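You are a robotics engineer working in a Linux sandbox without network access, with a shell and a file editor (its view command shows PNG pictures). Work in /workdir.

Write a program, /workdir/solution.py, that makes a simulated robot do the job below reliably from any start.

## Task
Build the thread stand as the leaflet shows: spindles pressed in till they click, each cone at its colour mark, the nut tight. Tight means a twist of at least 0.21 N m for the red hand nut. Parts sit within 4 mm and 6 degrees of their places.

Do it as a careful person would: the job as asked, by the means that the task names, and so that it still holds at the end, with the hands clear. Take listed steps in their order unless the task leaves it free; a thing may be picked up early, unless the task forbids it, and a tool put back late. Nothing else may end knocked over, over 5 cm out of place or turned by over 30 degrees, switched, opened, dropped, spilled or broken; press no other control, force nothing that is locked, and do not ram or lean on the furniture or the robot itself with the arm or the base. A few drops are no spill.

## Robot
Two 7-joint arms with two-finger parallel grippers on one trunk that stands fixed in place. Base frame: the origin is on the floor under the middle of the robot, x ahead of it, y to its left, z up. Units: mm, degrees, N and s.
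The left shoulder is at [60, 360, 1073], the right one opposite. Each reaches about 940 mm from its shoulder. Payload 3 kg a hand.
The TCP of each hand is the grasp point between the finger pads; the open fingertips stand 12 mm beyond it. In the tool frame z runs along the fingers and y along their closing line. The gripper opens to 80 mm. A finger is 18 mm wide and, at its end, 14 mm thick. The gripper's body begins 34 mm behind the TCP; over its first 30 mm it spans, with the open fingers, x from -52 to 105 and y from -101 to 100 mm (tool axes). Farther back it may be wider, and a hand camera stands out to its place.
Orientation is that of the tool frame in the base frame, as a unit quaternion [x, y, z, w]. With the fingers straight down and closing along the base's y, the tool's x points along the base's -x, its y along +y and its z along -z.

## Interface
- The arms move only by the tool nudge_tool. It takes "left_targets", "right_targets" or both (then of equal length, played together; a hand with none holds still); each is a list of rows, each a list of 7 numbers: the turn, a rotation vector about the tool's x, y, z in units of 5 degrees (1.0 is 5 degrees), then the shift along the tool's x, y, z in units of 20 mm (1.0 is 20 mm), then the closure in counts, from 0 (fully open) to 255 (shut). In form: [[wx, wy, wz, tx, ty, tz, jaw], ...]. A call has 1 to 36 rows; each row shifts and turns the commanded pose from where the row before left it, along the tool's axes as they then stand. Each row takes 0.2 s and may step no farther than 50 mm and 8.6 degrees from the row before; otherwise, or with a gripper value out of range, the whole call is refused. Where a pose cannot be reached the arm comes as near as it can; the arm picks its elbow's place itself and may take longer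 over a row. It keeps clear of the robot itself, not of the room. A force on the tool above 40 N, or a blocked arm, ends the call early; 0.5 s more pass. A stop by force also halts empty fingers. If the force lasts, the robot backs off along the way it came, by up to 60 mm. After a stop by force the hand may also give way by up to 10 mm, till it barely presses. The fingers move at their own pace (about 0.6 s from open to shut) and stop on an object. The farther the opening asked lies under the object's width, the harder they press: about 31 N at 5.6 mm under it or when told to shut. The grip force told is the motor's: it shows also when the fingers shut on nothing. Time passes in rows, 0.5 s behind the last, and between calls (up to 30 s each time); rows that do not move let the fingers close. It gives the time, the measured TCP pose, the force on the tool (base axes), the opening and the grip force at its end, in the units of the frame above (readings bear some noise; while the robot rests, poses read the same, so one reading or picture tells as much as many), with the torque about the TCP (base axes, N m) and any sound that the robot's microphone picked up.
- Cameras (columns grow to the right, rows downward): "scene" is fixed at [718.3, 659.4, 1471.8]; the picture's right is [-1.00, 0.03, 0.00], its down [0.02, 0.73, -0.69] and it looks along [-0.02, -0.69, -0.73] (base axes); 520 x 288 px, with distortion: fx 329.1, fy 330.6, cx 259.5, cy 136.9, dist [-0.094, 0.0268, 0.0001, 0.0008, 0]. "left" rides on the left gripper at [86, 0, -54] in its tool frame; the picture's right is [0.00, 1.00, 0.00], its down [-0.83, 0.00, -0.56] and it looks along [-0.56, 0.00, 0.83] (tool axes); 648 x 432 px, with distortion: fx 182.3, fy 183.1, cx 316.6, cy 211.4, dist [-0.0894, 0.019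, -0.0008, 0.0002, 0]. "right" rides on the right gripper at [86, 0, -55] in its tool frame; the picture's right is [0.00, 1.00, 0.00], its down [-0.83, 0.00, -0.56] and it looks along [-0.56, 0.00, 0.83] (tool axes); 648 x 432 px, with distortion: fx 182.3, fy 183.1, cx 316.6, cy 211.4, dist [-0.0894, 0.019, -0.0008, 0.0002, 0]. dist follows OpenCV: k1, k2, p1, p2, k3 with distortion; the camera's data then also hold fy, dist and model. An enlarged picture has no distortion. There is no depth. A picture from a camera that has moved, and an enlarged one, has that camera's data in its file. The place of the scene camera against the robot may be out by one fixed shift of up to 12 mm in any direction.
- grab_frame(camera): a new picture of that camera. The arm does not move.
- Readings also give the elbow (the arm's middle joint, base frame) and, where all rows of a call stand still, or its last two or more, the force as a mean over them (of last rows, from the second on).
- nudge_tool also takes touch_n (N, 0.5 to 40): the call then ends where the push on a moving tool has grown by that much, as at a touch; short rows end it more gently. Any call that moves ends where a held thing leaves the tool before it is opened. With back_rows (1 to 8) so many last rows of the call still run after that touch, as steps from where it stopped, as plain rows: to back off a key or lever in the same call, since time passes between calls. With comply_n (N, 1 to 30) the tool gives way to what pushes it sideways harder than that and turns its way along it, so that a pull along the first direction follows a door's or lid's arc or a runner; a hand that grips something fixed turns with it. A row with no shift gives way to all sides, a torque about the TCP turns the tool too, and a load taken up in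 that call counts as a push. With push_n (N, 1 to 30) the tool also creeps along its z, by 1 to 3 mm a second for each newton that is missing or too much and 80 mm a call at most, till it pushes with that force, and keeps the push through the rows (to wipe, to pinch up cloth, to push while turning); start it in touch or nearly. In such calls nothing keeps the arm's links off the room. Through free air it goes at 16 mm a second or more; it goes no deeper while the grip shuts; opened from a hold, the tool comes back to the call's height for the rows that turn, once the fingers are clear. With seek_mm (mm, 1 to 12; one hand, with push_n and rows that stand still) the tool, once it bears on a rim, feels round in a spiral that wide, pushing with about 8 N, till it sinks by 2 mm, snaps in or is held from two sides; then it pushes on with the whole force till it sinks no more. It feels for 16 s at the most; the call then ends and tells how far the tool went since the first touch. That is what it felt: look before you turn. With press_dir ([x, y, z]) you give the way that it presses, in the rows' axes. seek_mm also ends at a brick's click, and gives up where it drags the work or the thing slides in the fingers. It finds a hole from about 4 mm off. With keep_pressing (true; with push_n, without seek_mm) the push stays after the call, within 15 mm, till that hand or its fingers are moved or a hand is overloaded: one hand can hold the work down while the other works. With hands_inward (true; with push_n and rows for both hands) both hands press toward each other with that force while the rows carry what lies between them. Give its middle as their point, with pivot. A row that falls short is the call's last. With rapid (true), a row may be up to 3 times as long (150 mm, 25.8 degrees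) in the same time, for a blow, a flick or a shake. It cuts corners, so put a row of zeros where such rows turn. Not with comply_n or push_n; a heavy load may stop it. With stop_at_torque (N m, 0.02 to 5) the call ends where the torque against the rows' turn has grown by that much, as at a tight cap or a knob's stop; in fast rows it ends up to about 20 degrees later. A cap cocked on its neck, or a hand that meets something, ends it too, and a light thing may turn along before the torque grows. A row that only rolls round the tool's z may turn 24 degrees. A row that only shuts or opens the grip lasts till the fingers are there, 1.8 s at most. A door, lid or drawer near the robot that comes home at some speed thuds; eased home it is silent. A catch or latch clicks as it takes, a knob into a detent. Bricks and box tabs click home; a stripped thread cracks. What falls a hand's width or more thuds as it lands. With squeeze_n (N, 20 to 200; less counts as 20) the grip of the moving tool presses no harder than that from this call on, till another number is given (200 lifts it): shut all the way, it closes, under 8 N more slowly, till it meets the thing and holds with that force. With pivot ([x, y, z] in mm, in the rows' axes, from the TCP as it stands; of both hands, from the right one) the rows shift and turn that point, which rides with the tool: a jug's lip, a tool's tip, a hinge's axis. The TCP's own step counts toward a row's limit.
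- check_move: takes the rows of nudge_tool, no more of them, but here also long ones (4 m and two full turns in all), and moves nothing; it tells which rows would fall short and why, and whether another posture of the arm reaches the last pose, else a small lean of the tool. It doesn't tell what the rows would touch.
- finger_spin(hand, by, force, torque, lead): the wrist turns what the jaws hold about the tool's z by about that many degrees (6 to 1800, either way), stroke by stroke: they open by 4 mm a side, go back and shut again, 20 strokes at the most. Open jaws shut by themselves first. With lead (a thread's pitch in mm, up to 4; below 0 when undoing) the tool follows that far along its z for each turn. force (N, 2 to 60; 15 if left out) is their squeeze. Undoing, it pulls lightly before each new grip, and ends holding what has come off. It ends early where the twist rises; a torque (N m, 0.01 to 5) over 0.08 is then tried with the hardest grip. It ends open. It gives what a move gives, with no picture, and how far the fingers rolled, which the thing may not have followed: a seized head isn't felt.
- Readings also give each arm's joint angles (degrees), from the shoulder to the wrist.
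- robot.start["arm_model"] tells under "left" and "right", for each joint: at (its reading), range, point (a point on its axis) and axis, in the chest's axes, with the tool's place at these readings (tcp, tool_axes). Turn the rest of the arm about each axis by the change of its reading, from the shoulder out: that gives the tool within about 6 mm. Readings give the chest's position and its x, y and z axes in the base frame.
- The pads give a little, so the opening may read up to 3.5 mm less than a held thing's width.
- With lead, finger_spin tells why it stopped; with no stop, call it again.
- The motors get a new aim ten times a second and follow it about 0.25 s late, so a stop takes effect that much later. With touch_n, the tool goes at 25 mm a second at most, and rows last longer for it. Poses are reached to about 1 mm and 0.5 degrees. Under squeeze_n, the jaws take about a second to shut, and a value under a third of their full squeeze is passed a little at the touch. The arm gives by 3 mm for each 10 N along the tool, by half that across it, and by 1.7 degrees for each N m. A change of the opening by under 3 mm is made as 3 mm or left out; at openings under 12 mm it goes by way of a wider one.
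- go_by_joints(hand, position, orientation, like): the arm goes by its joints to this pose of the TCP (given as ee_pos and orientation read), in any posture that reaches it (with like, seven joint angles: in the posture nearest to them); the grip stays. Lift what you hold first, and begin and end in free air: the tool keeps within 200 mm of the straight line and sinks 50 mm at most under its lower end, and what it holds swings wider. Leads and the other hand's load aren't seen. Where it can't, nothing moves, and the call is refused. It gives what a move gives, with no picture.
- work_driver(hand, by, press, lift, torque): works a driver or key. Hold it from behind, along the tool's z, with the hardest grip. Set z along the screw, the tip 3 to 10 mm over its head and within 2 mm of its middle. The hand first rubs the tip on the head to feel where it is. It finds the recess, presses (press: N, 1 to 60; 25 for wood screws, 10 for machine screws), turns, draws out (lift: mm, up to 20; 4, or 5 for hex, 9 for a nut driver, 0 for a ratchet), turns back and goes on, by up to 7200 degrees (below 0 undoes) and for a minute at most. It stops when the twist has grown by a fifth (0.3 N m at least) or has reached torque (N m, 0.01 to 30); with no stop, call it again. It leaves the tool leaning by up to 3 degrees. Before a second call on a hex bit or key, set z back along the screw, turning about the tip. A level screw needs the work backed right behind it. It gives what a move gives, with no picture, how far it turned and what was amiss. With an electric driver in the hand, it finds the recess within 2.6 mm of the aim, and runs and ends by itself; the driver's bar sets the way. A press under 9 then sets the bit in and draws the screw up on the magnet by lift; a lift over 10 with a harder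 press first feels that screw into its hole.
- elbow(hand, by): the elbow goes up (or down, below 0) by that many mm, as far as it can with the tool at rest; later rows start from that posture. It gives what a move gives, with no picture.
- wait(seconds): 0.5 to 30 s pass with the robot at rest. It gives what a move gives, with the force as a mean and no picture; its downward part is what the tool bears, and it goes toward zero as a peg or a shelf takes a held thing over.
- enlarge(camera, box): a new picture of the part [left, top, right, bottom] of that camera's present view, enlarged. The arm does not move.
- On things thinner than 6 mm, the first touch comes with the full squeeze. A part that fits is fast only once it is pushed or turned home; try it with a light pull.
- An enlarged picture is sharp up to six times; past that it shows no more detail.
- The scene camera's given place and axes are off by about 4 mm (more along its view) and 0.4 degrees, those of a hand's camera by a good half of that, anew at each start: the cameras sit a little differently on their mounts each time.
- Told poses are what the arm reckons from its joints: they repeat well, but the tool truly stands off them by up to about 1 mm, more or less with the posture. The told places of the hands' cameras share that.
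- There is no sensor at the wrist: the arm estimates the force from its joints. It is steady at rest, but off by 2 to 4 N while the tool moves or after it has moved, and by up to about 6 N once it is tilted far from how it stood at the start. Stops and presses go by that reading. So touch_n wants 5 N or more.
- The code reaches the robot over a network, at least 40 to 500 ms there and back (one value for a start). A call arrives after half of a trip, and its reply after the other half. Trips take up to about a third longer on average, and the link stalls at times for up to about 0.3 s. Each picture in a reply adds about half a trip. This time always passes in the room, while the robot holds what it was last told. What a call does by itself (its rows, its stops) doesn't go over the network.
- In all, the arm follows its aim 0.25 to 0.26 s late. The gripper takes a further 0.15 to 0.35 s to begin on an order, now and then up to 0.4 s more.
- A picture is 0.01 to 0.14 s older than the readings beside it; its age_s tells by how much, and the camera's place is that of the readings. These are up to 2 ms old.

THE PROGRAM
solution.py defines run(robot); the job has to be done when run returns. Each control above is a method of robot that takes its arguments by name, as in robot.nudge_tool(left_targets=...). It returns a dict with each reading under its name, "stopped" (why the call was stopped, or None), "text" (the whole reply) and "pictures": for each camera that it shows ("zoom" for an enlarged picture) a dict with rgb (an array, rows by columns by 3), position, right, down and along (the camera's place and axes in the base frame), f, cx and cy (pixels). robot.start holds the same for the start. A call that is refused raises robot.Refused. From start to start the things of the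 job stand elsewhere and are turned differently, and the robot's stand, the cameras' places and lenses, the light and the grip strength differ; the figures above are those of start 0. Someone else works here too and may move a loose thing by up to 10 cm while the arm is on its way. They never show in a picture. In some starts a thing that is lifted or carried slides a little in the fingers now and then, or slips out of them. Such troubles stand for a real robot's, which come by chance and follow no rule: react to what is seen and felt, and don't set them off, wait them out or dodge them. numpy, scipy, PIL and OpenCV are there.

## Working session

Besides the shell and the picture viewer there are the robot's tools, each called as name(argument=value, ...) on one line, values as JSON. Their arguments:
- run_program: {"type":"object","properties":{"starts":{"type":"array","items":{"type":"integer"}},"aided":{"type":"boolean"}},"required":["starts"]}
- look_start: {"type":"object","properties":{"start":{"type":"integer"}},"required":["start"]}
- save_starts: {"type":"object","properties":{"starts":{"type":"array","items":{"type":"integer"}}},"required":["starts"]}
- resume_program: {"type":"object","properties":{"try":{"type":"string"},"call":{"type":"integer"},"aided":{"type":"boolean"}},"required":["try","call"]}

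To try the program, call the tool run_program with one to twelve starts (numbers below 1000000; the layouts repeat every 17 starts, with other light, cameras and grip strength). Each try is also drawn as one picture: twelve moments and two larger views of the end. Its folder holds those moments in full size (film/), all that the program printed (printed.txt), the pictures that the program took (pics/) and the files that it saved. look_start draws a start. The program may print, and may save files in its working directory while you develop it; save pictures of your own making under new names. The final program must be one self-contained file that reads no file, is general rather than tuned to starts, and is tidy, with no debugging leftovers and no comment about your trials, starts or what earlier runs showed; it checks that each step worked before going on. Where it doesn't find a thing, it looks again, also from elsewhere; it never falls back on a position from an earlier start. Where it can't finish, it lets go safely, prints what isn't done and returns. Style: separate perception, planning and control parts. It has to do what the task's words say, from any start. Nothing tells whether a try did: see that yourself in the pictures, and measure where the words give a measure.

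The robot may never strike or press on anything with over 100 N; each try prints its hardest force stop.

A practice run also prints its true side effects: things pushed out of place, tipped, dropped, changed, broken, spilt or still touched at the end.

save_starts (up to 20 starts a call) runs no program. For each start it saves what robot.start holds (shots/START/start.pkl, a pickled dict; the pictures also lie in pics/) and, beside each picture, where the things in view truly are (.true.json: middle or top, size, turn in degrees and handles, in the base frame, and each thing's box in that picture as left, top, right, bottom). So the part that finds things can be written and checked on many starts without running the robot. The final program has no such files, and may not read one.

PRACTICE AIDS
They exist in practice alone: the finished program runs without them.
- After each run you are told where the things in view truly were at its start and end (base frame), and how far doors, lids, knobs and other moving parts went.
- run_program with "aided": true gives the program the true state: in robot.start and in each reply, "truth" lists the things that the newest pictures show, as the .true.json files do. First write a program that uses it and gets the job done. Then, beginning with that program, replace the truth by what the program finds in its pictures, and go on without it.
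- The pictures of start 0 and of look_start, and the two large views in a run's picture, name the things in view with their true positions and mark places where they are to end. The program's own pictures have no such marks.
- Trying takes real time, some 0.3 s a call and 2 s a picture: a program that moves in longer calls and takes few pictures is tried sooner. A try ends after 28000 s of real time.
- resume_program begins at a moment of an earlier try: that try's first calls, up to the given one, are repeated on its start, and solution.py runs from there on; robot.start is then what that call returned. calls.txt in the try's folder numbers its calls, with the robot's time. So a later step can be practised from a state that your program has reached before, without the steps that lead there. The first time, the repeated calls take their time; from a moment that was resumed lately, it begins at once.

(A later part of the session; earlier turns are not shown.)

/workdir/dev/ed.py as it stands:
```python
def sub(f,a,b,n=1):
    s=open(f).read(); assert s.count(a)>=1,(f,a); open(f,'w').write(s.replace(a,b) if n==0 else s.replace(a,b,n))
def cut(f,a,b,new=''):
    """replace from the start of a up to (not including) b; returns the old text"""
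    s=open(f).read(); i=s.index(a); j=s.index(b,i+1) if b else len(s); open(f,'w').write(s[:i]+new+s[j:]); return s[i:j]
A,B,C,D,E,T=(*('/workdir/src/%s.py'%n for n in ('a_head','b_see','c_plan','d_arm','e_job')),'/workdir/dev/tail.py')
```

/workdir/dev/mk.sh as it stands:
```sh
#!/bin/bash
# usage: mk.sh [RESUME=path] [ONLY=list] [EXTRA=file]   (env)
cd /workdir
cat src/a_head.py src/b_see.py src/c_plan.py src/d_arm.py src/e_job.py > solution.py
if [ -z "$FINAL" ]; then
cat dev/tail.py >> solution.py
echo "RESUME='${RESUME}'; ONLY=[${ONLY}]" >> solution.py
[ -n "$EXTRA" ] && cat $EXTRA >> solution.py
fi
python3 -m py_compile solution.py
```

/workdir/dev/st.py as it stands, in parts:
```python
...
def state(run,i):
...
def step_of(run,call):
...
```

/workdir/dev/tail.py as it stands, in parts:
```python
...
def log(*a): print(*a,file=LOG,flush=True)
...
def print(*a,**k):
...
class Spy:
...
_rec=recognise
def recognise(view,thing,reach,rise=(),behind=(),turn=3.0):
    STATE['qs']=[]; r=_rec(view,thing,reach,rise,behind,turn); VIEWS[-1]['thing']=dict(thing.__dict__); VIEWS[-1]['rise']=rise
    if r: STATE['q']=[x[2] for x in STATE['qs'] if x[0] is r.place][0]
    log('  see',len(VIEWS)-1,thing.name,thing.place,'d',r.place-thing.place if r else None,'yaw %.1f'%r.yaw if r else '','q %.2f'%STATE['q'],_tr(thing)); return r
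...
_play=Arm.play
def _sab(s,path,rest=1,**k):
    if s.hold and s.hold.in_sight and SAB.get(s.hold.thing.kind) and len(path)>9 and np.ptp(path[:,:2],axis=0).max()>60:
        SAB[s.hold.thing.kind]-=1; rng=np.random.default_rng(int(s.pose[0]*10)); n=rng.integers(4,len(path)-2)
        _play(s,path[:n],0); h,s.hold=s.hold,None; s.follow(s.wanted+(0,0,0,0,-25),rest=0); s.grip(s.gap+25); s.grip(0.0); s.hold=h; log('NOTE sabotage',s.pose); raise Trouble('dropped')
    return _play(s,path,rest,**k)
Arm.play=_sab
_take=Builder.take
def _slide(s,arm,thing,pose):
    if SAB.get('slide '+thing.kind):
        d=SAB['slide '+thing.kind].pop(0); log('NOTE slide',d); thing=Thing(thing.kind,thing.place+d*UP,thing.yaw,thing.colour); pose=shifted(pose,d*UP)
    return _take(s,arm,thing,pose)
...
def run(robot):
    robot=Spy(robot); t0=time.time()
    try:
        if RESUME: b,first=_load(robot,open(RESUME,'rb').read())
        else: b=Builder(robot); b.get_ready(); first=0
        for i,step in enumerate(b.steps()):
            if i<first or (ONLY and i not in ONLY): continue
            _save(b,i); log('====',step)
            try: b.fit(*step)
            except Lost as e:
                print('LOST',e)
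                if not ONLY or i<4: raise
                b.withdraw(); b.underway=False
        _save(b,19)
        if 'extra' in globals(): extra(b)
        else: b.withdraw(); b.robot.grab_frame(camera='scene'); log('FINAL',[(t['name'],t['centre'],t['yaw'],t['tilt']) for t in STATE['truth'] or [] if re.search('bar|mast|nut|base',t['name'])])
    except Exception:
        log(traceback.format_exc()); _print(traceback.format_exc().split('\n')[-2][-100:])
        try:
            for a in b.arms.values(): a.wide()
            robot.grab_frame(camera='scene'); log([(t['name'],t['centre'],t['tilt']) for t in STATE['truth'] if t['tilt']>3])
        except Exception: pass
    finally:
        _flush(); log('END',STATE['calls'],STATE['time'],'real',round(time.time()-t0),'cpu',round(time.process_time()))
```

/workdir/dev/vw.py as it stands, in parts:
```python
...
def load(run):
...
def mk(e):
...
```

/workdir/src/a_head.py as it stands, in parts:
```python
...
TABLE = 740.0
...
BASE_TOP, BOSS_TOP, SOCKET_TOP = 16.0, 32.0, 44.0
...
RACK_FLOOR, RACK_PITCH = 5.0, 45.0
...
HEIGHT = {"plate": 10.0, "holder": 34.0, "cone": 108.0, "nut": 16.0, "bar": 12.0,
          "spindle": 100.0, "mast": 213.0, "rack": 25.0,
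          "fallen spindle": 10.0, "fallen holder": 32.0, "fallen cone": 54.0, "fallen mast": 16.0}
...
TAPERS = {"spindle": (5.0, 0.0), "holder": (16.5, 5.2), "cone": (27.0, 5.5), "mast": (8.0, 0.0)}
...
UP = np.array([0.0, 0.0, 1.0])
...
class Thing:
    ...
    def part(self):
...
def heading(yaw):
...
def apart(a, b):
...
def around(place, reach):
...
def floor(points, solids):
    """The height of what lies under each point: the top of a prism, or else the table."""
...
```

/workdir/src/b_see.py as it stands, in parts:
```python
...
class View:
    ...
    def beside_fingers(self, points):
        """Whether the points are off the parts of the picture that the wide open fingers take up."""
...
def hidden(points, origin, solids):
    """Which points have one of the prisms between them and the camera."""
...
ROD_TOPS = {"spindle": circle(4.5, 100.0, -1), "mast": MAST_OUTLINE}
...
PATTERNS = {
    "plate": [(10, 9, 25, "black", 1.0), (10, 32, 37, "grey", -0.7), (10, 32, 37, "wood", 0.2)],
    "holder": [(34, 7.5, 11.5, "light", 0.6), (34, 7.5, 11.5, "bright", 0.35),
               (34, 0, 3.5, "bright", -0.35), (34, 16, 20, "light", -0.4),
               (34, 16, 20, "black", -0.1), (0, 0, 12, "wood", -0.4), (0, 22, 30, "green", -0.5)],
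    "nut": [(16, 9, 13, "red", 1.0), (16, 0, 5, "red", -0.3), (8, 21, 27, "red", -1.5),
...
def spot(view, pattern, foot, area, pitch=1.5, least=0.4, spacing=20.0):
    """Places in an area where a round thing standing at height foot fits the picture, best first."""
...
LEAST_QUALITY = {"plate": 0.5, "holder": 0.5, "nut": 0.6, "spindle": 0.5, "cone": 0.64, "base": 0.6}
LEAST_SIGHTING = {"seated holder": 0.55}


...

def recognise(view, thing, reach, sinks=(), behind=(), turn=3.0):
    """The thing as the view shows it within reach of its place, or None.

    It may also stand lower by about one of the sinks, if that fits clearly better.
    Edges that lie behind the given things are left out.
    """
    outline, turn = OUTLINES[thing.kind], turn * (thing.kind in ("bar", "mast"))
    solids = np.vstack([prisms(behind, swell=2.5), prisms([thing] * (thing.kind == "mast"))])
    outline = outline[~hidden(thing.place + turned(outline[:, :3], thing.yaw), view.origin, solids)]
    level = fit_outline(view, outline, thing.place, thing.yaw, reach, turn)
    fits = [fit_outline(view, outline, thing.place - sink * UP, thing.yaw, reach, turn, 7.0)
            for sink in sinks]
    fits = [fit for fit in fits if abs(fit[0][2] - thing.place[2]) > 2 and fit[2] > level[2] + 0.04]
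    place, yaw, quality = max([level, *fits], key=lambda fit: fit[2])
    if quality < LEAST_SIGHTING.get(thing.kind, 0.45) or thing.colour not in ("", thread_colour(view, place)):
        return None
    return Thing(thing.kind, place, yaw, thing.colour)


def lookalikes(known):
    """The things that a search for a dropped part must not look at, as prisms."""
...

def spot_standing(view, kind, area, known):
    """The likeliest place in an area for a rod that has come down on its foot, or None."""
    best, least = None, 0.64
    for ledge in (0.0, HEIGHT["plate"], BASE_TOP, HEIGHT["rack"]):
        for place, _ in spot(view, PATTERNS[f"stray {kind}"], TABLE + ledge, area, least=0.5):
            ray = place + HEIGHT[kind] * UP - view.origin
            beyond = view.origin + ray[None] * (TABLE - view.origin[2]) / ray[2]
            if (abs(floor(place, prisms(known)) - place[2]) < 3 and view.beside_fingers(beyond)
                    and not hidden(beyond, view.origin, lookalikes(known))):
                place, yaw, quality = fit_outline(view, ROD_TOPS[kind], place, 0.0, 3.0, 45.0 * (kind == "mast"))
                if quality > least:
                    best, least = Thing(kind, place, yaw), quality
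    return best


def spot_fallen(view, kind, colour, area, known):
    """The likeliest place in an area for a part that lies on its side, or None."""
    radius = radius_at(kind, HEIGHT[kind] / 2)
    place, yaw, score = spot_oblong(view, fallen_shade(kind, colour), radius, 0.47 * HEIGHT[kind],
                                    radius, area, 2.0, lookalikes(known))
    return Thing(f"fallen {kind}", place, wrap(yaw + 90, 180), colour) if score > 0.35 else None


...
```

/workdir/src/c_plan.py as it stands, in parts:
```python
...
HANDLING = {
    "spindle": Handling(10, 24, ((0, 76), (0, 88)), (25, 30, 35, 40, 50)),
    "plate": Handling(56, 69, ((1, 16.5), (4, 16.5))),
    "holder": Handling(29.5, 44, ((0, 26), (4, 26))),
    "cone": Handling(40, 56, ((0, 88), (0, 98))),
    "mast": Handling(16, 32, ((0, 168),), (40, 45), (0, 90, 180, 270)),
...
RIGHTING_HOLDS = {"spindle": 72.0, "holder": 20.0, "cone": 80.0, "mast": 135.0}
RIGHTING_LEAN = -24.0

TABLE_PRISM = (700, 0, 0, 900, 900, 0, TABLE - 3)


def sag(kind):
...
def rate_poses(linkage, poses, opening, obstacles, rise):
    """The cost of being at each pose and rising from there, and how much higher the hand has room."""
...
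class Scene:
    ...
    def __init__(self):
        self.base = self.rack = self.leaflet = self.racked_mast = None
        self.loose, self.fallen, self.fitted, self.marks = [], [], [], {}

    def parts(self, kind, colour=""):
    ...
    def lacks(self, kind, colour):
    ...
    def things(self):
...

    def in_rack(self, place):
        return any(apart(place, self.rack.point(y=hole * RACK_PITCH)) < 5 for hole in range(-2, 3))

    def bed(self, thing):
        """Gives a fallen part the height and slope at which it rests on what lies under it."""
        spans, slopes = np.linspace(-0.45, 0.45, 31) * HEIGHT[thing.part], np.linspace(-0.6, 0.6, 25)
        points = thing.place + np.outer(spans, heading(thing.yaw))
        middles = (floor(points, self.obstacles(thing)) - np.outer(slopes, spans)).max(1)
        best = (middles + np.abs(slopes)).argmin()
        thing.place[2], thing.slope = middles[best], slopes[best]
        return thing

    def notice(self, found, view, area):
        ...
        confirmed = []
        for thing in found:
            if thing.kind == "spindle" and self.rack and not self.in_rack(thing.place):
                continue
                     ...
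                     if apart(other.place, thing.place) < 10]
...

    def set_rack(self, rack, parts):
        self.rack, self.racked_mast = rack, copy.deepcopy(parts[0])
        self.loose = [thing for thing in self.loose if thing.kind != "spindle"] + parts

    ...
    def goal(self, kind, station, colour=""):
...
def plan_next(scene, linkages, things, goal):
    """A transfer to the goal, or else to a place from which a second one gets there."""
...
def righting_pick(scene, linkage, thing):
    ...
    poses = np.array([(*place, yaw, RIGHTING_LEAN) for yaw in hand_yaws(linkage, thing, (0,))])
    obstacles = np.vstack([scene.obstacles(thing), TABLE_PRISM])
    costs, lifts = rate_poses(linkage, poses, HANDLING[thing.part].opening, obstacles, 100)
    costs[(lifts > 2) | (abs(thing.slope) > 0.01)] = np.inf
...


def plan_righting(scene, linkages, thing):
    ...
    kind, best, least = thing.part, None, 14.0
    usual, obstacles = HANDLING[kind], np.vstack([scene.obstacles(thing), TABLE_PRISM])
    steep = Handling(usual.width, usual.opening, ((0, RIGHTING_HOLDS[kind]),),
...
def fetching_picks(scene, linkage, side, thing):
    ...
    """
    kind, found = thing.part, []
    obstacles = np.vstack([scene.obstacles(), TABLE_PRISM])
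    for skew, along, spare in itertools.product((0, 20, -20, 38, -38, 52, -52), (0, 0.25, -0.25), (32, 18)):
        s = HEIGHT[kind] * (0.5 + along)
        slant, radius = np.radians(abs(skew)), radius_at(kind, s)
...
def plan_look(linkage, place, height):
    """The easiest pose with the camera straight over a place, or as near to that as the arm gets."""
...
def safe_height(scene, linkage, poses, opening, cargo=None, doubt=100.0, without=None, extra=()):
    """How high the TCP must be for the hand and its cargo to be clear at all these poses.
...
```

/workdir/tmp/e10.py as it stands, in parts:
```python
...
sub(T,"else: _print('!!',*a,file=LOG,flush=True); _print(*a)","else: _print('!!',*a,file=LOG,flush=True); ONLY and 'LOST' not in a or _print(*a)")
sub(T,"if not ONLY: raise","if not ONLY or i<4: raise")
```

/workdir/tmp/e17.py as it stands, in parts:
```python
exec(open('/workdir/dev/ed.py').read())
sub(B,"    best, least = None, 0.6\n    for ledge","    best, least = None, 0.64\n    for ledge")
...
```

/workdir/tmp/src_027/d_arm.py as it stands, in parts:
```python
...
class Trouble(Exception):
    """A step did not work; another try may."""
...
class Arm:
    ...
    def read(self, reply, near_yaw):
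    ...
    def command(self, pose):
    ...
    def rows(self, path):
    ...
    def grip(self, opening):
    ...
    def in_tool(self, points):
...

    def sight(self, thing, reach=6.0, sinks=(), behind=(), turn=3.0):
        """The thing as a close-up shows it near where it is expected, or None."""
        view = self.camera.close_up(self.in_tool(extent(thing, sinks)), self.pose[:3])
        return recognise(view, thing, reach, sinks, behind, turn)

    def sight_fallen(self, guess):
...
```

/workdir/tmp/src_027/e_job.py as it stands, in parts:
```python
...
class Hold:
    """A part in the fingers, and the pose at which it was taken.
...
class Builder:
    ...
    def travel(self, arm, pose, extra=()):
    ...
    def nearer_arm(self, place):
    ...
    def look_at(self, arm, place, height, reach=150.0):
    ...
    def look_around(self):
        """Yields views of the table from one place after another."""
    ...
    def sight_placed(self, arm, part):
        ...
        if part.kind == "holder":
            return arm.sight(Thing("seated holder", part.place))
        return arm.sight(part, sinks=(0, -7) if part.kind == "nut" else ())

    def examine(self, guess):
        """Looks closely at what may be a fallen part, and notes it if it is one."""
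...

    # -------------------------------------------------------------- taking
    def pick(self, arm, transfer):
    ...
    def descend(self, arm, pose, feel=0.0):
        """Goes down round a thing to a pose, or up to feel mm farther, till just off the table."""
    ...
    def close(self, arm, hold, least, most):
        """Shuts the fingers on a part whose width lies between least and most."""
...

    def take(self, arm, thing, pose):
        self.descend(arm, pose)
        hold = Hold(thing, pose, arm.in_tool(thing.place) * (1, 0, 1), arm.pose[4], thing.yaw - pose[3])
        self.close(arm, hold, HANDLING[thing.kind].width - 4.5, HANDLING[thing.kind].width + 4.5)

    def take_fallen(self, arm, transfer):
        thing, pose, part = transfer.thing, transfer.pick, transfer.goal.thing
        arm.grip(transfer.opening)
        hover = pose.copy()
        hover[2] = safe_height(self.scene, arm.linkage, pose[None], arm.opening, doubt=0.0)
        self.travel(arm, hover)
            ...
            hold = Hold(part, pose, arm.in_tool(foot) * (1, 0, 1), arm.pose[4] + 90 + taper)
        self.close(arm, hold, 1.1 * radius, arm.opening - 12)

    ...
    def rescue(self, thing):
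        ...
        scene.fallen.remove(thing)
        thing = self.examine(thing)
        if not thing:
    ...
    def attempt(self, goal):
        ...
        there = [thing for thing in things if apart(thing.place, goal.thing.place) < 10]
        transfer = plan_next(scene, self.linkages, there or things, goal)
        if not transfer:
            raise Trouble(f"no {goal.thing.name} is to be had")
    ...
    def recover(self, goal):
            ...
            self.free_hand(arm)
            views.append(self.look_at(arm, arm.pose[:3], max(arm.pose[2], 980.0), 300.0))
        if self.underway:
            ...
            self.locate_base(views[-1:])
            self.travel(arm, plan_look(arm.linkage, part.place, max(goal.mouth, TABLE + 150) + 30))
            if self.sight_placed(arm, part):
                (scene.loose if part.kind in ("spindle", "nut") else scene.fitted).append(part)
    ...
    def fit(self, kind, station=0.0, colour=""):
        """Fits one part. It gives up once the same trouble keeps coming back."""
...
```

```bash
cd /workdir && cat > tmp/e18.py <<'EOF'
exec(open('/workdir/dev/ed.py').read())
cut(B,"def spot_standing(","def spot_fallen(",'''def spot_standing(view, kind, area, known, footing):
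    """The likeliest place in an area for a rod that has come down on its foot, or None.

    For any rod, footing tells where its foot would rest.
    """
    best, least = None, 0.64
    for ledge in (0.0, RACK_FLOOR, HEIGHT["plate"], BASE_TOP, HEIGHT["rack"]):
        for place, _ in spot(view, PATTERNS[f"stray {kind}"], TABLE + ledge, area, least=0.5):
            ray = place + HEIGHT[kind] * UP - view.origin
            beyond = view.origin + ray[None] * (TABLE - view.origin[2]) / ray[2]
            if (abs(footing(Thing(kind, place))[2] - place[2]) < 2 and view.beside_fingers(beyond)
                    and not hidden(beyond, view.origin, lookalikes(known))):
                place, yaw, quality = max((fit_outline(view, ROD_TOPS[kind], place, yaw, 3.0, 15.0)
                                           for yaw in (-30, 0, 30)), key=lambda fit: fit[2])
                if quality > least:
                    best, least = Thing(kind, place, yaw), quality
    return best


''')
sub(C,"TABLE_PRISM = (700, 0, 0, 900, 900, 0, TABLE - 3)\n\n","")
sub(C,"RIGHTING_LEAN = -24.0\n\n","RIGHTING_LEAN = -24.0\n\n")
sub(C,"""        self.base = self.rack = self.leaflet = self.racked_mast = None
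        self.loose, self.fallen, self.fitted, self.marks = [], [], [], {}
""","""        self.base = self.rack = self.leaflet = None
        self.loose, self.fallen, self.fitted, self.holes, self.marks = [], [], [], [], {}
""")
cut(C,"    def in_rack(self, place):","    def bed(",'''    def ground(self, without=None):
        """The obstacles and the table, for a hand that may go down till it touches them."""
        table = (700, 0, 0, 900, 900, 0, TABLE)
        return np.vstack([self.obstacles(without), table]) - (0, 0, 0, 0, 0, 0, 3)

    def hole_of(self, thing):
        """The hole of the rack that a rod stands or leans in, if any."""
        return next((hole for hole in self.holes if hole.kind == thing.kind
                     and apart(hole.place, thing.place) < 0.16 * HEIGHT[thing.kind]), None)

    def footing(self, thing):
        """Where the foot of a dropped rod rests."""
        hole = self.hole_of(thing)
        return hole.place if hole else np.r_[thing.place[:2], floor(thing.place, self.obstacles(thing))]

''')
sub(C,"self.rack and not self.in_rack(thing.place):","self.rack and not self.hole_of(thing):")
sub(C,"self.rack, self.racked_mast = rack, copy.deepcopy(parts[0])","self.rack, self.holes = rack, copy.deepcopy(parts)")
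sub(C,"""    obstacles = np.vstack([scene.obstacles(thing), TABLE_PRISM])
    costs, lifts = rate_poses(linkage, poses, HANDLING[thing.part].opening, obstacles, 100)""","""    costs, lifts = rate_poses(linkage, poses, HANDLING[thing.part].opening, scene.ground(thing), 100)""")
sub(C,"usual, obstacles = HANDLING[kind], np.vstack([scene.obstacles(thing), TABLE_PRISM])","usual, obstacles = HANDLING[kind], scene.ground(thing)")
sub(C,"""    kind, found = thing.part, []
    obstacles = np.vstack([scene.obstacles(), TABLE_PRISM])
    for skew, along, spare in itertools.product((0, 20, -20, 38, -38, 52, -52), (0, 0.25, -0.25), (32, 18)):
""","""    kind, obstacles, found = thing.part, scene.ground(), []
    for skew, along, spare in itertools.product((0, 20, -20, 38, -38, 52, -52),
                                                (0, 0.22, -0.22, 0.4, -0.4), (32, 18, 10)):
""")
sub(E,"self.close(arm, hold, 1.1 * radius, arm.opening - 12)","self.close(arm, hold, 1.1 * radius, arm.opening - 7)")
cut(E,"    def examine(self, guess):","    # -------------------------------------------------------------- taking",'''    def examine_standing(self, guess):
        """Looks closely at what may be a stray rod, and notes it if it is one."""
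        scene, arm = self.scene, self.nearer_arm(guess.place)
        pose = plan_look(arm.linkage, guess.place, guess.place[2] + HEIGHT[guess.kind] + 40)
        pose[2] = safe_height(scene, arm.linkage, pose[None], arm.gap, extra=[guess])
        self.travel(arm, pose, [guess])
        thing = arm.sight(guess, 8.0, turn=12.0, least=0.6)
        if thing:
            thing.place[2] = scene.footing(thing)[2]
            scene.loose.append(thing)
        return thing

    def examine_fallen(self, guess):
        """Looks closely at what may be a fallen part, and notes it if it is one."""
        scene, arm = self.scene, self.nearer_arm(guess.place)
        view = self.look_at(arm, guess.place, TABLE + 135.0 + 0.3 * HEIGHT[guess.part])
        guess = spot_fallen(view, guess.part, guess.colour, around(guess.place, 130), scene.things())
        thing = guess and arm.sight_fallen(scene.bed(guess))
        if thing:
            scene.fallen.append(scene.bed(thing))
        return thing

    def search(self, kind, colour, first_views):
        """Looks over the table anew, and goes on while a part is missing, upright or on its side."""
        scene, mistaken = self.scene, []
        for number, view in enumerate(itertools.chain(first_views, self.look_around())):
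            area = around(view.origin, 330)
            if scene.lacks(kind, colour) and kind in ROD_TOPS:
                guess = spot_standing(view, kind, area, scene.things() + mistaken, scene.footing)
                if guess and not self.examine_standing(guess):
                    mistaken.append(guess)
            if scene.lacks(kind, colour) and kind in TAPERS:
                guess = spot_fallen(view, kind, colour, area, scene.things() + mistaken)
                if guess and not self.examine_fallen(guess):
                    mistaken.append(guess)
            if number and not scene.lacks(kind, colour):
                return

''')
sub(E,"thing = self.examine(thing)","thing = self.examine_fallen(thing)")
cut(E,"    def take(self, arm, thing, pose):","    def take_fallen",'''    def take(self, arm, thing, pose):
        """Grips an upright part. A rod that leans in the rack still has its foot in the hole."""
        self.descend(arm, pose)
        hole, width = self.scene.hole_of(thing), HANDLING[thing.kind].width
        foot = hole.place if hole and apart(hole.place, thing.place) > 5 else thing.place
        slant = np.degrees((thing.place - foot) @ heading(pose[3]) / HEIGHT[thing.kind])
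        hold = Hold(thing, pose, arm.in_tool(foot) * (1, 0, 1), arm.pose[4] + slant, thing.yaw - pose[3])
        self.close(arm, hold, width - 4.5, width + 4.5)

''')
sub(E,"max(arm.pose[2], 980.0), 300.0))","max(arm.pose[2], 1010.0), 300.0))")
sub(E,"""            self.travel(arm, plan_look(arm.linkage, part.place, max(goal.mouth, TABLE + 150) + 30))
""","""            top = max(goal.mouth, part.place[2] + HEIGHT[part.kind], TABLE + 150)
            self.travel(arm, plan_look(arm.linkage, part.place, top + 35))
""")
sub(E,"""        transfer = plan_next(scene, self.linkages, there or things, goal)
""","""        strays = [thing for thing in things if kind in ROD_TOPS and not scene.hole_of(thing)]
        transfer = (plan_next(scene, self.linkages, there or strays, goal)
                    or plan_next(scene, self.linkages, things, goal))
""")
sub(D,"""    def sight(self, thing, reach=6.0, sinks=(), behind=(), turn=3.0):""","""    def sight(self, thing, reach=6.0, sinks=(), **options):""")
sub(D,"return recognise(view, thing, reach, sinks, behind, turn)","return recognise(view, thing, reach, sinks, **options)")
sub(B,"def recognise(view, thing, reach, sinks=(), behind=(), turn=3.0):","def recognise(view, thing, reach, sinks=(), behind=(), turn=3.0, least=0.45):")
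sub(B,"if quality < LEAST_SIGHTING.get(thing.kind, 0.45) or","if quality < least or")
sub(B,'LEAST_SIGHTING = {"seated holder": 0.55}\n','')
sub(E,'arm.sight(Thing("seated holder", part.place))','arm.sight(Thing("seated holder", part.place), least=0.55)')
# harness
sub(T,"def recognise(view,thing,reach,rise=(),behind=(),turn=3.0):","def recognise(view,thing,reach,rise=(),**k):")
sub(T,"r=_rec(view,thing,reach,rise,behind,turn)","r=_rec(view,thing,reach,rise,**k)")
cut(T,"def _sab(","Arm.play=_sab",'''def _sab(s,path,rest=1,**k):
    if s.hold and s.hold.in_sight and SAB.get(s.hold.thing.kind) and len(path)>9 and np.ptp(path[:,:2],axis=0).max()>60:
        rng=np.random.default_rng(int(s.pose[0]*100+s.pose[1]*10+STATE['calls']))
        if rng.random()<SAB.get('p',1):
            SAB[s.hold.thing.kind]-=1; n=rng.integers(1,len(path)-4); key=f'{s.side}_targets'; rows=s.rows(path)[key]
            for r in rows[n:]: r[6]=255*(1-min(s.gap+12,80)/80)
            for i in range(0,len(rows),36): s.read(s.robot.nudge_tool(**{key:rows[i:i+36]}),path[min(i+18,len(path)-1),3])
            s.command(s.pose); s.grip(0.0); log('NOTE sabotage',path[min(n+2,len(path)-1)],s.gap); raise Trouble('dropped')
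    return _play(s,path,rest,**k)
''')
sub(T,"SAB={}","""_ss=spot_standing
def spot_standing(view,*a):
    STATE['qs']=[]; r=_ss(view,*a); r and log('NOTE standing',len(VIEWS)-1,r.name,r.place,round(r.yaw),'q %.2f'%max(x[2] for x in STATE['qs'])); return r
SAB={}""")
EOF
python3 tmp/e18.py && grep -n "TABLE_PRISM\|in_rack\|racked_mast\|\.examine(" src/*.py dev/tail.py
cat > tmp/t_up.py <<'EOF'
exec(open('/workdir/dev/st.py').read())
_fo=fit_outline; OUT=[]
def fit_outline(*a,**k):
    r=_fo(*a,**k); OUT.append('%d,%d,%d/%d:%.2f'%(*r[0],r[1],r[2])); return r
def go(run,kind,ids=None,steps=range(4),drop=None):
    for i,e in enumerate(load(run)):
        if e['pic'].get('dist') is None or (ids and i not in ids): continue
        s=step_of(run,e['call'])
        if s not in steps: continue
        v=mk(e); sc,L=state(run,s); OUT.clear(); t0=time.time()
        sc.holes=[t for t in state(run,0)[0].loose if t.kind in ROD_TOPS]; sc.loose=[t for t in sc.loose if t.kind!=drop]
        r=spot_standing(v,kind,around(v.origin,330),sc.things(),sc.footing)
        print(run,i,int(v.origin[2]),'d%d'%apart(v.origin,sc.holes[0].place),bool(r),' '.join(sorted(OUT,key=lambda s:s[-4:])[::-1][:3]),'%.1fs'%(time.time()-t0),sc.holes[0].place[:2].round(),round(sc.holes[0].yaw))
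go('026_start21','mast',range(29,60),drop='mast')
for r in('025_start17','025_start22','025_start24'): go(r,'mast',steps=(3,4,5,16),drop='mast')
EOF
python3 tmp/t_up.py | cut -c1-260
```

```text
026_start21 29 1108 d258 False 796,60,756/10:0.53 796,60,756/10:0.53 797,61,756/-32:0.53 1.5s [ 813. -208.] 16
026_start21 30 1125 d223 False 802,42,756/32:0.55 800,41,756/17:0.55 801,42,756/-31:0.55 1.6s [ 813. -208.] 16
026_start21 32 1000 d263 False  1.1s [ 813. -208.] 16
026_start21 34 1000 d358 False  0.5s [ 813. -208.] 16
026_start21 36 1096 d445 False  0.7s [ 813. -208.] 16
026_start21 37 1001 d201 False  0.7s [ 813. -208.] 16
026_start21 39 1098 d69 False 807,-209,745/56:0.57 807,-210,745/-26:0.57 806,-209,745/-31:0.57 1.1s [ 813. -208.] 16
026_start21 40 1002 d255 False 532,-153,740/21:0.43 532,-152,740/25:0.42 526,-151,740/-47:0.42 0.6s [ 813. -208.] 16
026_start21 42 1002 d246 False  0.6s [ 813. -208.] 16
026_start21 44 1096 d445 False  0.7s [ 813. -208.] 16
026_start21 45 1001 d201 False  0.7s [ 813. -208.] 16
026_start21 47 1098 d70 True 811,-208,745/13:0.64 811,-208,745/13:0.64 806,-209,745/-31:0.57 1.1s [ 813. -208.] 16
026_start21 48 999 d267 False  0.7s [ 813. -208.] 16
026_start21 50 1114 d541 False 916,509,740/26:0.46 916,509,740/16:0.46 918,516,740/-56:0.46 0.6s [ 813. -208.] 16
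026_start21 51 999 d266 False  0.7s [ 813. -208.] 16
026_start21 53 1116 d123 False 811,-206,745/22:0.63 811,-206,745/22:0.63 812,-206,745/-3:0.59 0.8s [ 813. -208.] 16
026_start21 54 1096 d270 False 684,-76,740/5:0.48 684,-76,740/5:0.48 685,-74,740/-40:0.46 0.9s [ 813. -208.] 16
026_start21 55 1002 d250 False 535,-157,740/23:0.43 586,-172,740/55:0.43 585,-172,740/-32:0.43 0.7s [ 813. -208.] 16
026_start21 57 1002 d243 False 592,-169,740/50:0.43 592,-169,740/-39:0.43 592,-169,740/-28:0.42 0.7s [ 813. -208.] 16
026_start21 59 1076 d244 False 520,-142,740/20:0.52 521,-141,740/-13:0.52 521,-141,740/-13:0.52 0.8s [ 813. -208.] 16
025_start17 24 1048 d53 False 827,-249,745/17:0.43 827,-249,745/17:0.43 826,-250,745/-17:0.43 0.7s [ 840. -234.] -8
025_start17 29 881 d172 False  0.6s [ 840. -234.] -8
025_start17 34 895 d83 False  0.6s [ 840. -234.] -8
025_start17 93 1075 d46 True 838,-235,745/-6:0.78 838,-235,745/-6:0.78 838,-235,745/3:0.76 0.8s [ 840. -234.] -8
025_start22 24 1045 d48 False  0.9s [ 852. -264.] 6
025_start22 29 892 d235 False  0.9s [ 852. -264.] 6
025_start22 34 873 d71 False  0.8s [ 852. -264.] 6
025_start22 89 1077 d45 True 849,-264,745/6:0.67 849,-264,745/6:0.67 848,-263,745/-53:0.64 1.0s [ 852. -264.] 6
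025_start24 24 1058 d44 False  0.9s [ 809. -245.] 6
025_start24 29 885 d118 False  0.9s [ 809. -245.] 6
025_start24 34 865 d70 False  0.8s [ 809. -245.] 6
025_start24 89 1077 d46 True 808,-245,745/2:0.72 812,-245,745/13:0.62 812,-244,745/-27:0.61 1.1s [ 809. -245.] 6
```

```bash
cd /workdir && python3 - <<'EOF'
exec(open('/workdir/dev/ed.py').read())
sub(T,"                if not ONLY or i<4: raise\n","                if not ONLY: raise\n                skip=step[0]\n")
sub(T,"            if i<first or (ONLY and i not in ONLY): continue","            if i<first or (ONLY and i not in ONLY) or step[0]==skip: continue")
sub(T,"    robot=Spy(robot); t0=time.time()","    robot=Spy(robot); t0=time.time(); skip=None")
EOF
echo "SAB.update(spindle=3,mast=2,p=0.75)" > tmp/x.py; ONLY=0,1,2,3,16 EXTRA=tmp/x.py dev/mk.sh
```

```text
(no output)
```

run_program(starts=[1,2,3,5,8,10], aided=true)

```text
start 1: the program ran to its end; ended at 1495 s after 581 calls; force stops 1, the hardest at 40 N; side effects: none; picture: runs/028_start1/film.png
truly, at the start (base frame, mm): stand base middle [789.0, 7.0, 762.0], turned -91.0 degrees; black cone plate middle [577.0, -177.0, 745.0], turned -99.0 degrees; cone holder middle [609.0, 102.0, 757.0], turned -84.0 degrees; red thread cone middle [610.0, 306.0, 794.0], turned -113.0 degrees; black cone plate middle [623.0, -347.0, 745.0], turned -117.0 degrees; cone holder middle [682.0, 74.0, 757.0], turned -81.0 degrees; white thread cone middle [798.0, 247.0, 794.0], turned -89.0 degrees; black cone plate middle [659.0, -213.0, 745.0], turned -104.0 degrees; cone holder middle [694.0, -6.0, 757.0], turned -82.0 degrees; blue thread cone middle [767.0, 369.0, 794.0], turned -121.0 degrees; black cone plate middle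 [716.0, -306.0, 745.0], turned -121.0 degrees; cone holder middle [621.0, -65.0, 757.0], turned -95.0 degrees; yellow thread cone middle [699.0, 272.0, 794.0], turned -74.0 degrees; square mast middle [826.0, -203.0, 851.0], turned -79.0 degrees; thread guide bar middle [557.0, 11.0, 746.0], turned -87.0 degrees; spindle middle [835.0, -247.0, 795.0], turned -79.0 degrees
truly, at the end (base frame, mm): stand base middle [789.0, 6.0, 762.0], turned -91.0 degrees; black cone plate middle [577.0, -177.0, 745.0], turned -99.0 degrees; cone holder middle [609.0, 102.0, 757.0], turned -84.0 degrees; red thread cone middle [610.0, 306.0, 794.0], turned -113.0 degrees; black cone plate middle [623.0, -347.0, 745.0], turned -117.0 degrees; cone holder middle [682.0, 74.0, 757.0], turned -81.0 degrees; white thread cone middle [798.0, 247.0, 794.0], turned -89.0 degrees; black cone plate middle [659.0, -213.0, 745.0], turned -104.0 degrees; cone holder middle [694.0, -6.0, 757.0], turned -82.0 degrees; blue thread cone middle [767.0, 369.0, 794.0], turned -121.0 degrees; black cone plate middle [716.0, -306.0, 745.0], turned -121.0 degrees; cone holder middle [621.0, -65.0, 757.0], turned -95.0 degrees; yellow thread cone middle [699.0, 272.0, 794.0], turned -74.0 degrees; square mast middle [833.0, -325.0, 852.0], turned -90.0 degrees; thread guide bar middle [557.0, 11.0, 746.0], turned -87.0 degrees; spindle middle [935.0, -283.0, 745.0], turned -155.0 degrees
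LOST no spindle is to be had
LOST no mast is to be had

start 2: the program ran to its end; ended at 1300 s after 596 calls; force stops 2, the hardest at 43 N; side effects: none; picture: runs/028_start2/film.png
truly, at the start (base frame, mm): stand base middle [777.0, 11.0, 762.0], turned -84.0 degrees; black cone plate middle [576.0, -209.0, 745.0], turned -101.0 degrees; cone holder middle [666.0, 103.0, 757.0], turned -100.0 degrees; red thread cone middle [603.0, 319.0, 794.0], turned -85.0 degrees; black cone plate middle [617.0, -327.0, 745.0], turned -99.0 degrees; cone holder middle [635.0, 45.0, 757.0], turned -87.0 degrees; white thread cone middle [791.0, 232.0, 794.0], turned -103.0 degrees; black cone plate middle [732.0, -203.0, 745.0], turned -94.0 degrees; cone holder middle [652.0, -40.0, 757.0], turned -65.0 degrees; blue thread cone middle [716.0, 315.0, 794.0], turned -104.0 degrees; black cone plate middle [750.0, -298.0, 745.0], turned -72.0 degrees; cone holder middle [638.0, -103.0, 757.0], turned -80.0 degrees; yellow thread cone middle [694.0, 225.0, 794.0], turned -92.0 degrees; square mast middle [875.0, -238.0, 851.0], turned -99.0 degrees; thread guide bar middle [574.0, 8.0, 746.0], turned -95.0 degrees; spindle middle [868.0, -283.0, 795.0], turned -99.0 degrees
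truly, at the end (base frame, mm): stand base middle [778.0, 12.0, 762.0], turned -83.0 degrees; black cone plate middle [576.0, -209.0, 745.0], turned -101.0 degrees; cone holder middle [666.0, 103.0, 757.0], turned -100.0 degrees; red thread cone middle [603.0, 319.0, 794.0], turned -85.0 degrees; black cone plate middle [617.0, -327.0, 745.0], turned -99.0 degrees; cone holder middle [635.0, 45.0, 757.0], turned -87.0 degrees; white thread cone middle [791.0, 232.0, 794.0], turned -103.0 degrees; black cone plate middle [730.0, -208.0, 745.0], turned -95.0 degrees; cone holder middle [652.0, -40.0, 757.0], turned -65.0 degrees; blue thread cone middle [716.0, 315.0, 794.0], turned -104.0 degrees; black cone plate middle [750.0, -298.0, 745.0], turned -72.0 degrees; cone holder middle [638.0, -103.0, 757.0], turned -80.0 degrees; yellow thread cone middle [694.0, 225.0, 794.0], turned -92.0 degrees; square mast middle [701.0, 5.0, 846.0], turned -83.0 degrees; thread guide bar middle [574.0, 8.0, 746.0], turned -95.0 degrees; spindle middle [800.0, -110.0, 806.0], turned -92.0 degrees

start 3: the program ran to its end; ended at 974 s after 371 calls; force stops 1, the hardest at 40 N; side effects: none; picture: runs/028_start3/film.png
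truly, at the start (base frame, mm): stand base middle [822.0, -3.0, 762.0], turned -96.0 degrees; black cone plate middle [579.0, -196.0, 745.0], turned -99.0 degrees; cone holder middle [711.0, 118.0, 757.0], turned -76.0 degrees; red thread cone middle [732.0, 315.0, 794.0], turned -83.0 degrees; black cone plate middle [645.0, -307.0, 745.0], turned -101.0 degrees; cone holder middle [676.0, 25.0, 757.0], turned -72.0 degrees; white thread cone middle [881.0, 246.0, 794.0], turned -69.0 degrees; black cone plate middle [750.0, -220.0, 745.0], turned -86.0 degrees; cone holder middle [681.0, -33.0, 757.0], turned -97.0 degrees; blue thread cone middle [881.0, 342.0, 794.0], turned -67.0 degrees; black cone plate middle [727.0, -315.0, 745.0], turned -94.0 degrees; cone holder middle [713.0, -130.0, 757.0], turned -91.0 degrees; yellow thread cone middle [779.0, 224.0, 794.0], turned -114.0 degrees; square mast middle [834.0, -248.0, 851.0], turned -91.0 degrees; thread guide bar middle [608.0, 19.0, 746.0], turned -84.0 degrees; spindle middle [833.0, -293.0, 795.0], turned -91.0 degrees
truly, at the end (base frame, mm): stand base middle [822.0, -3.0, 762.0], turned -96.0 degrees; black cone plate middle [579.0, -196.0, 745.0], turned -99.0 degrees; cone holder middle [711.0, 118.0, 757.0], turned -76.0 degrees; red thread cone middle [732.0, 315.0, 794.0], turned -83.0 degrees; black cone plate middle [645.0, -307.0, 745.0], turned -101.0 degrees; cone holder middle [672.0, 23.0, 757.0], turned -70.0 degrees; white thread cone middle [881.0, 246.0, 794.0], turned -69.0 degrees; black cone plate middle [747.0, -218.0, 745.0], turned -91.0 degrees; cone holder middle [681.0, -33.0, 757.0], turned -97.0 degrees; blue thread cone middle [881.0, 342.0, 794.0], turned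 -67.0 degrees; black cone plate middle [727.0, -315.0, 745.0], turned -94.0 degrees; cone holder middle [707.0, -129.0, 757.0], turned -95.0 degrees; yellow thread cone middle [779.0, 224.0, 794.0], turned -114.0 degrees; square mast middle [883.0, -212.0, 748.0], turned 83.0 degrees; thread guide bar middle [608.0, 19.0, 746.0], turned -84.0 degrees; spindle middle [826.0, -55.0, 806.0], turned -91.0 degrees
LOST no spindle is to be had

start 5: the program ran to its end; ended at 1672 s after 697 calls; force stops 1, the hardest at 40 N; side effects: ts mast on the floor; picture: runs/028_start5/film.png
truly, at the start (base frame, mm): stand base middle [779.0, 26.0, 762.0], turned -89.0 degrees; black cone plate middle [591.0, -207.0, 745.0], turned -108.0 degrees; cone holder middle [637.0, 85.0, 757.0], turned -98.0 degrees; red thread cone middle [712.0, 317.0, 794.0], turned -122.0 degrees; black cone plate middle [611.0, -326.0, 745.0], turned -71.0 degrees; cone holder middle [660.0, 24.0, 757.0], turned -96.0 degrees; white thread cone middle [843.0, 251.0, 794.0], turned -101.0 degrees; black cone plate middle [708.0, -222.0, 745.0], turned -94.0 degrees; cone holder middle [655.0, -45.0, 757.0], turned -83.0 degrees; blue thread cone middle [924.0, 318.0, 794.0], turned -71.0 degrees; black cone plate middle [770.0, -322.0, 745.0], turned -98.0 degrees; cone holder middle [623.0, -127.0, 757.0], turned -105.0 degrees; yellow thread cone middle [697.0, 235.0, 794.0], turned -94.0 degrees; square mast middle [850.0, -264.0, 851.0], turned -83.0 degrees; thread guide bar middle [559.0, 27.0, 746.0], turned -94.0 degrees; spindle middle [855.0, -308.0, 795.0], turned -83.0 degrees
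truly, at the end (base frame, mm): stand base middle [779.0, 26.0, 762.0], turned -89.0 degrees; black cone plate middle [591.0, -207.0, 745.0], turned -108.0 degrees; cone holder middle [637.0, 85.0, 757.0], turned -98.0 degrees; red thread cone middle [712.0, 317.0, 794.0], turned -122.0 degrees; black cone plate middle [611.0, -326.0, 745.0], turned -71.0 degrees; cone holder middle [660.0, 24.0, 757.0], turned -96.0 degrees; white thread cone middle [843.0, 251.0, 794.0], turned -101.0 degrees; black cone plate middle [708.0, -222.0, 745.0], turned -94.0 degrees; cone holder middle [655.0, -45.0, 757.0], turned -83.0 degrees; blue thread cone middle [924.0, 318.0, 794.0], turned -71.0 degrees; black cone plate middle [770.0, -322.0, 745.0], turned -98.0 degrees; cone holder middle [623.0, -127.0, 757.0], turned -105.0 degrees; yellow thread cone middle [697.0, 236.0, 794.0], turned -93.0 degrees; square mast middle [200.0, 249.0, 8.0], turned -98.0 degrees; thread guide bar middle [559.0, 27.0, 746.0], turned -94.0 degrees; spindle middle [788.0, -26.0, 806.0], turned -64.0 degrees
LOST no mast is to be had

start 8: the program ran to its end; ended at 1429 s after 562 calls; force stops 1, the hardest at 40 N; side effects: none; picture: runs/028_start8/film.png
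truly, at the start (base frame, mm): stand base middle [811.0, 9.0, 762.0], turned -80.0 degrees; black cone plate middle [606.0, -189.0, 745.0], turned -90.0 degrees; cone holder middle [628.0, 90.0, 757.0], turned -61.0 degrees; red thread cone middle [581.0, 308.0, 794.0], turned -101.0 degrees; black cone plate middle [620.0, -304.0, 745.0], turned -83.0 degrees; cone holder middle [686.0, 49.0, 757.0], turned -78.0 degrees; white thread cone middle [839.0, 234.0, 794.0], turned -91.0 degrees; black cone plate middle [685.0, -218.0, 745.0], turned -96.0 degrees; cone holder middle [642.0, -39.0, 757.0], turned -94.0 degrees; blue thread cone middle [881.0, 317.0, 794.0], turned -78.0 degrees; black cone plate middle [736.0, -343.0, 745.0], turned -80.0 degrees; cone holder middle [623.0, -125.0, 757.0], turned -100.0 degrees; yellow thread cone middle [720.0, 243.0, 794.0], turned -79.0 degrees; square mast middle [834.0, -220.0, 851.0], turned -92.0 degrees; thread guide bar middle [563.0, -5.0, 746.0], turned -84.0 degrees; spindle middle [833.0, -265.0, 795.0], turned -92.0 degrees
truly, at the end (base frame, mm): stand base middle [811.0, 9.0, 762.0], turned -80.0 degrees; black cone plate middle [606.0, -189.0, 745.0], turned -90.0 degrees; cone holder middle [628.0, 90.0, 757.0], turned -61.0 degrees; red thread cone middle [581.0, 308.0, 794.0], turned -101.0 degrees; black cone plate middle [620.0, -304.0, 745.0], turned -83.0 degrees; cone holder middle [686.0, 49.0, 757.0], turned -78.0 degrees; white thread cone middle [839.0, 234.0, 794.0], turned -91.0 degrees; black cone plate middle [685.0, -218.0, 745.0], turned -96.0 degrees; cone holder middle [642.0, -39.0, 757.0], turned -94.0 degrees; blue thread cone middle [881.0, 317.0, 794.0], turned -78.0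 degrees; black cone plate middle [736.0, -343.0, 745.0], turned -80.0 degrees; cone holder middle [623.0, -125.0, 757.0], turned -100.0 degrees; yellow thread cone middle [720.0, 243.0, 794.0], turned -79.0 degrees; square mast middle [798.0, -29.0, 862.0], turned -82.0 degrees; thread guide bar middle [563.0, -5.0, 746.0], turned -84.0 degrees; spindle middle [829.0, -40.0, 806.0], turned -92.0 degrees
LOST no spindle is to be had
LOST no mast is to be had

start 10: the program ran to its end; ended at 905 s after 411 calls; force stops 0; side effects: none; picture: runs/028_start10/film.png
truly, at the start (base frame, mm): stand base middle [772.0, 19.0, 762.0], turned -90.0 degrees; black cone plate middle [622.0, -193.0, 745.0], turned -88.0 degrees; cone holder middle [648.0, 110.0, 757.0], turned -94.0 degrees; red thread cone middle [708.0, 324.0, 794.0], turned -99.0 degrees; black cone plate middle [619.0, -320.0, 745.0], turned -101.0 degrees; cone holder middle [641.0, 51.0, 757.0], turned -95.0 degrees; white thread cone middle [942.0, 197.0, 794.0], turned -115.0 degrees; black cone plate middle [759.0, -199.0, 745.0], turned -101.0 degrees; cone holder middle [661.0, -39.0, 757.0], turned -113.0 degrees; blue thread cone middle [801.0, 372.0, 794.0], turned -103.0 degrees; black cone plate middle [758.0, -345.0, 745.0], turned -116.0 degrees; cone holder middle [680.0, -122.0, 757.0], turned -93.0 degrees; yellow thread cone middle [695.0, 236.0, 794.0], turned -93.0 degrees; square mast middle [859.0, -214.0, 851.0], turned -91.0 degrees; thread guide bar middle [582.0, 26.0, 746.0], turned -88.0 degrees; spindle middle [858.0, -259.0, 795.0], turned -91.0 degrees
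truly, at the end (base frame, mm): stand base middle [772.0, 19.0, 762.0], turned -90.0 degrees; black cone plate middle [622.0, -193.0, 745.0], turned -88.0 degrees; cone holder middle [648.0, 110.0, 757.0], turned -94.0 degrees; red thread cone middle [708.0, 324.0, 794.0], turned -99.0 degrees; black cone plate middle [619.0, -320.0, 745.0], turned -101.0 degrees; cone holder middle [641.0, 51.0, 757.0], turned -95.0 degrees; white thread cone middle [942.0, 197.0, 794.0], turned -115.0 degrees; black cone plate middle [759.0, -199.0, 745.0], turned -101.0 degrees; cone holder middle [661.0, -39.0, 757.0], turned -113.0 degrees; blue thread cone middle [801.0, 372.0, 794.0], turned -103.0 degrees; black cone plate middle [758.0, -345.0, 745.0], turned -116.0 degrees; cone holder middle [680.0, -122.0, 757.0], turned -93.0 degrees; yellow thread cone middle [695.0, 236.0, 794.0], turned -93.0 degrees; square mast middle [749.0, 1.0, 764.0], turned 115.0 degrees; thread guide bar middle [582.0, 26.0, 746.0], turned -88.0 degrees; spindle middle [781.0, -105.0, 806.0], turned -81.0 degrees
```

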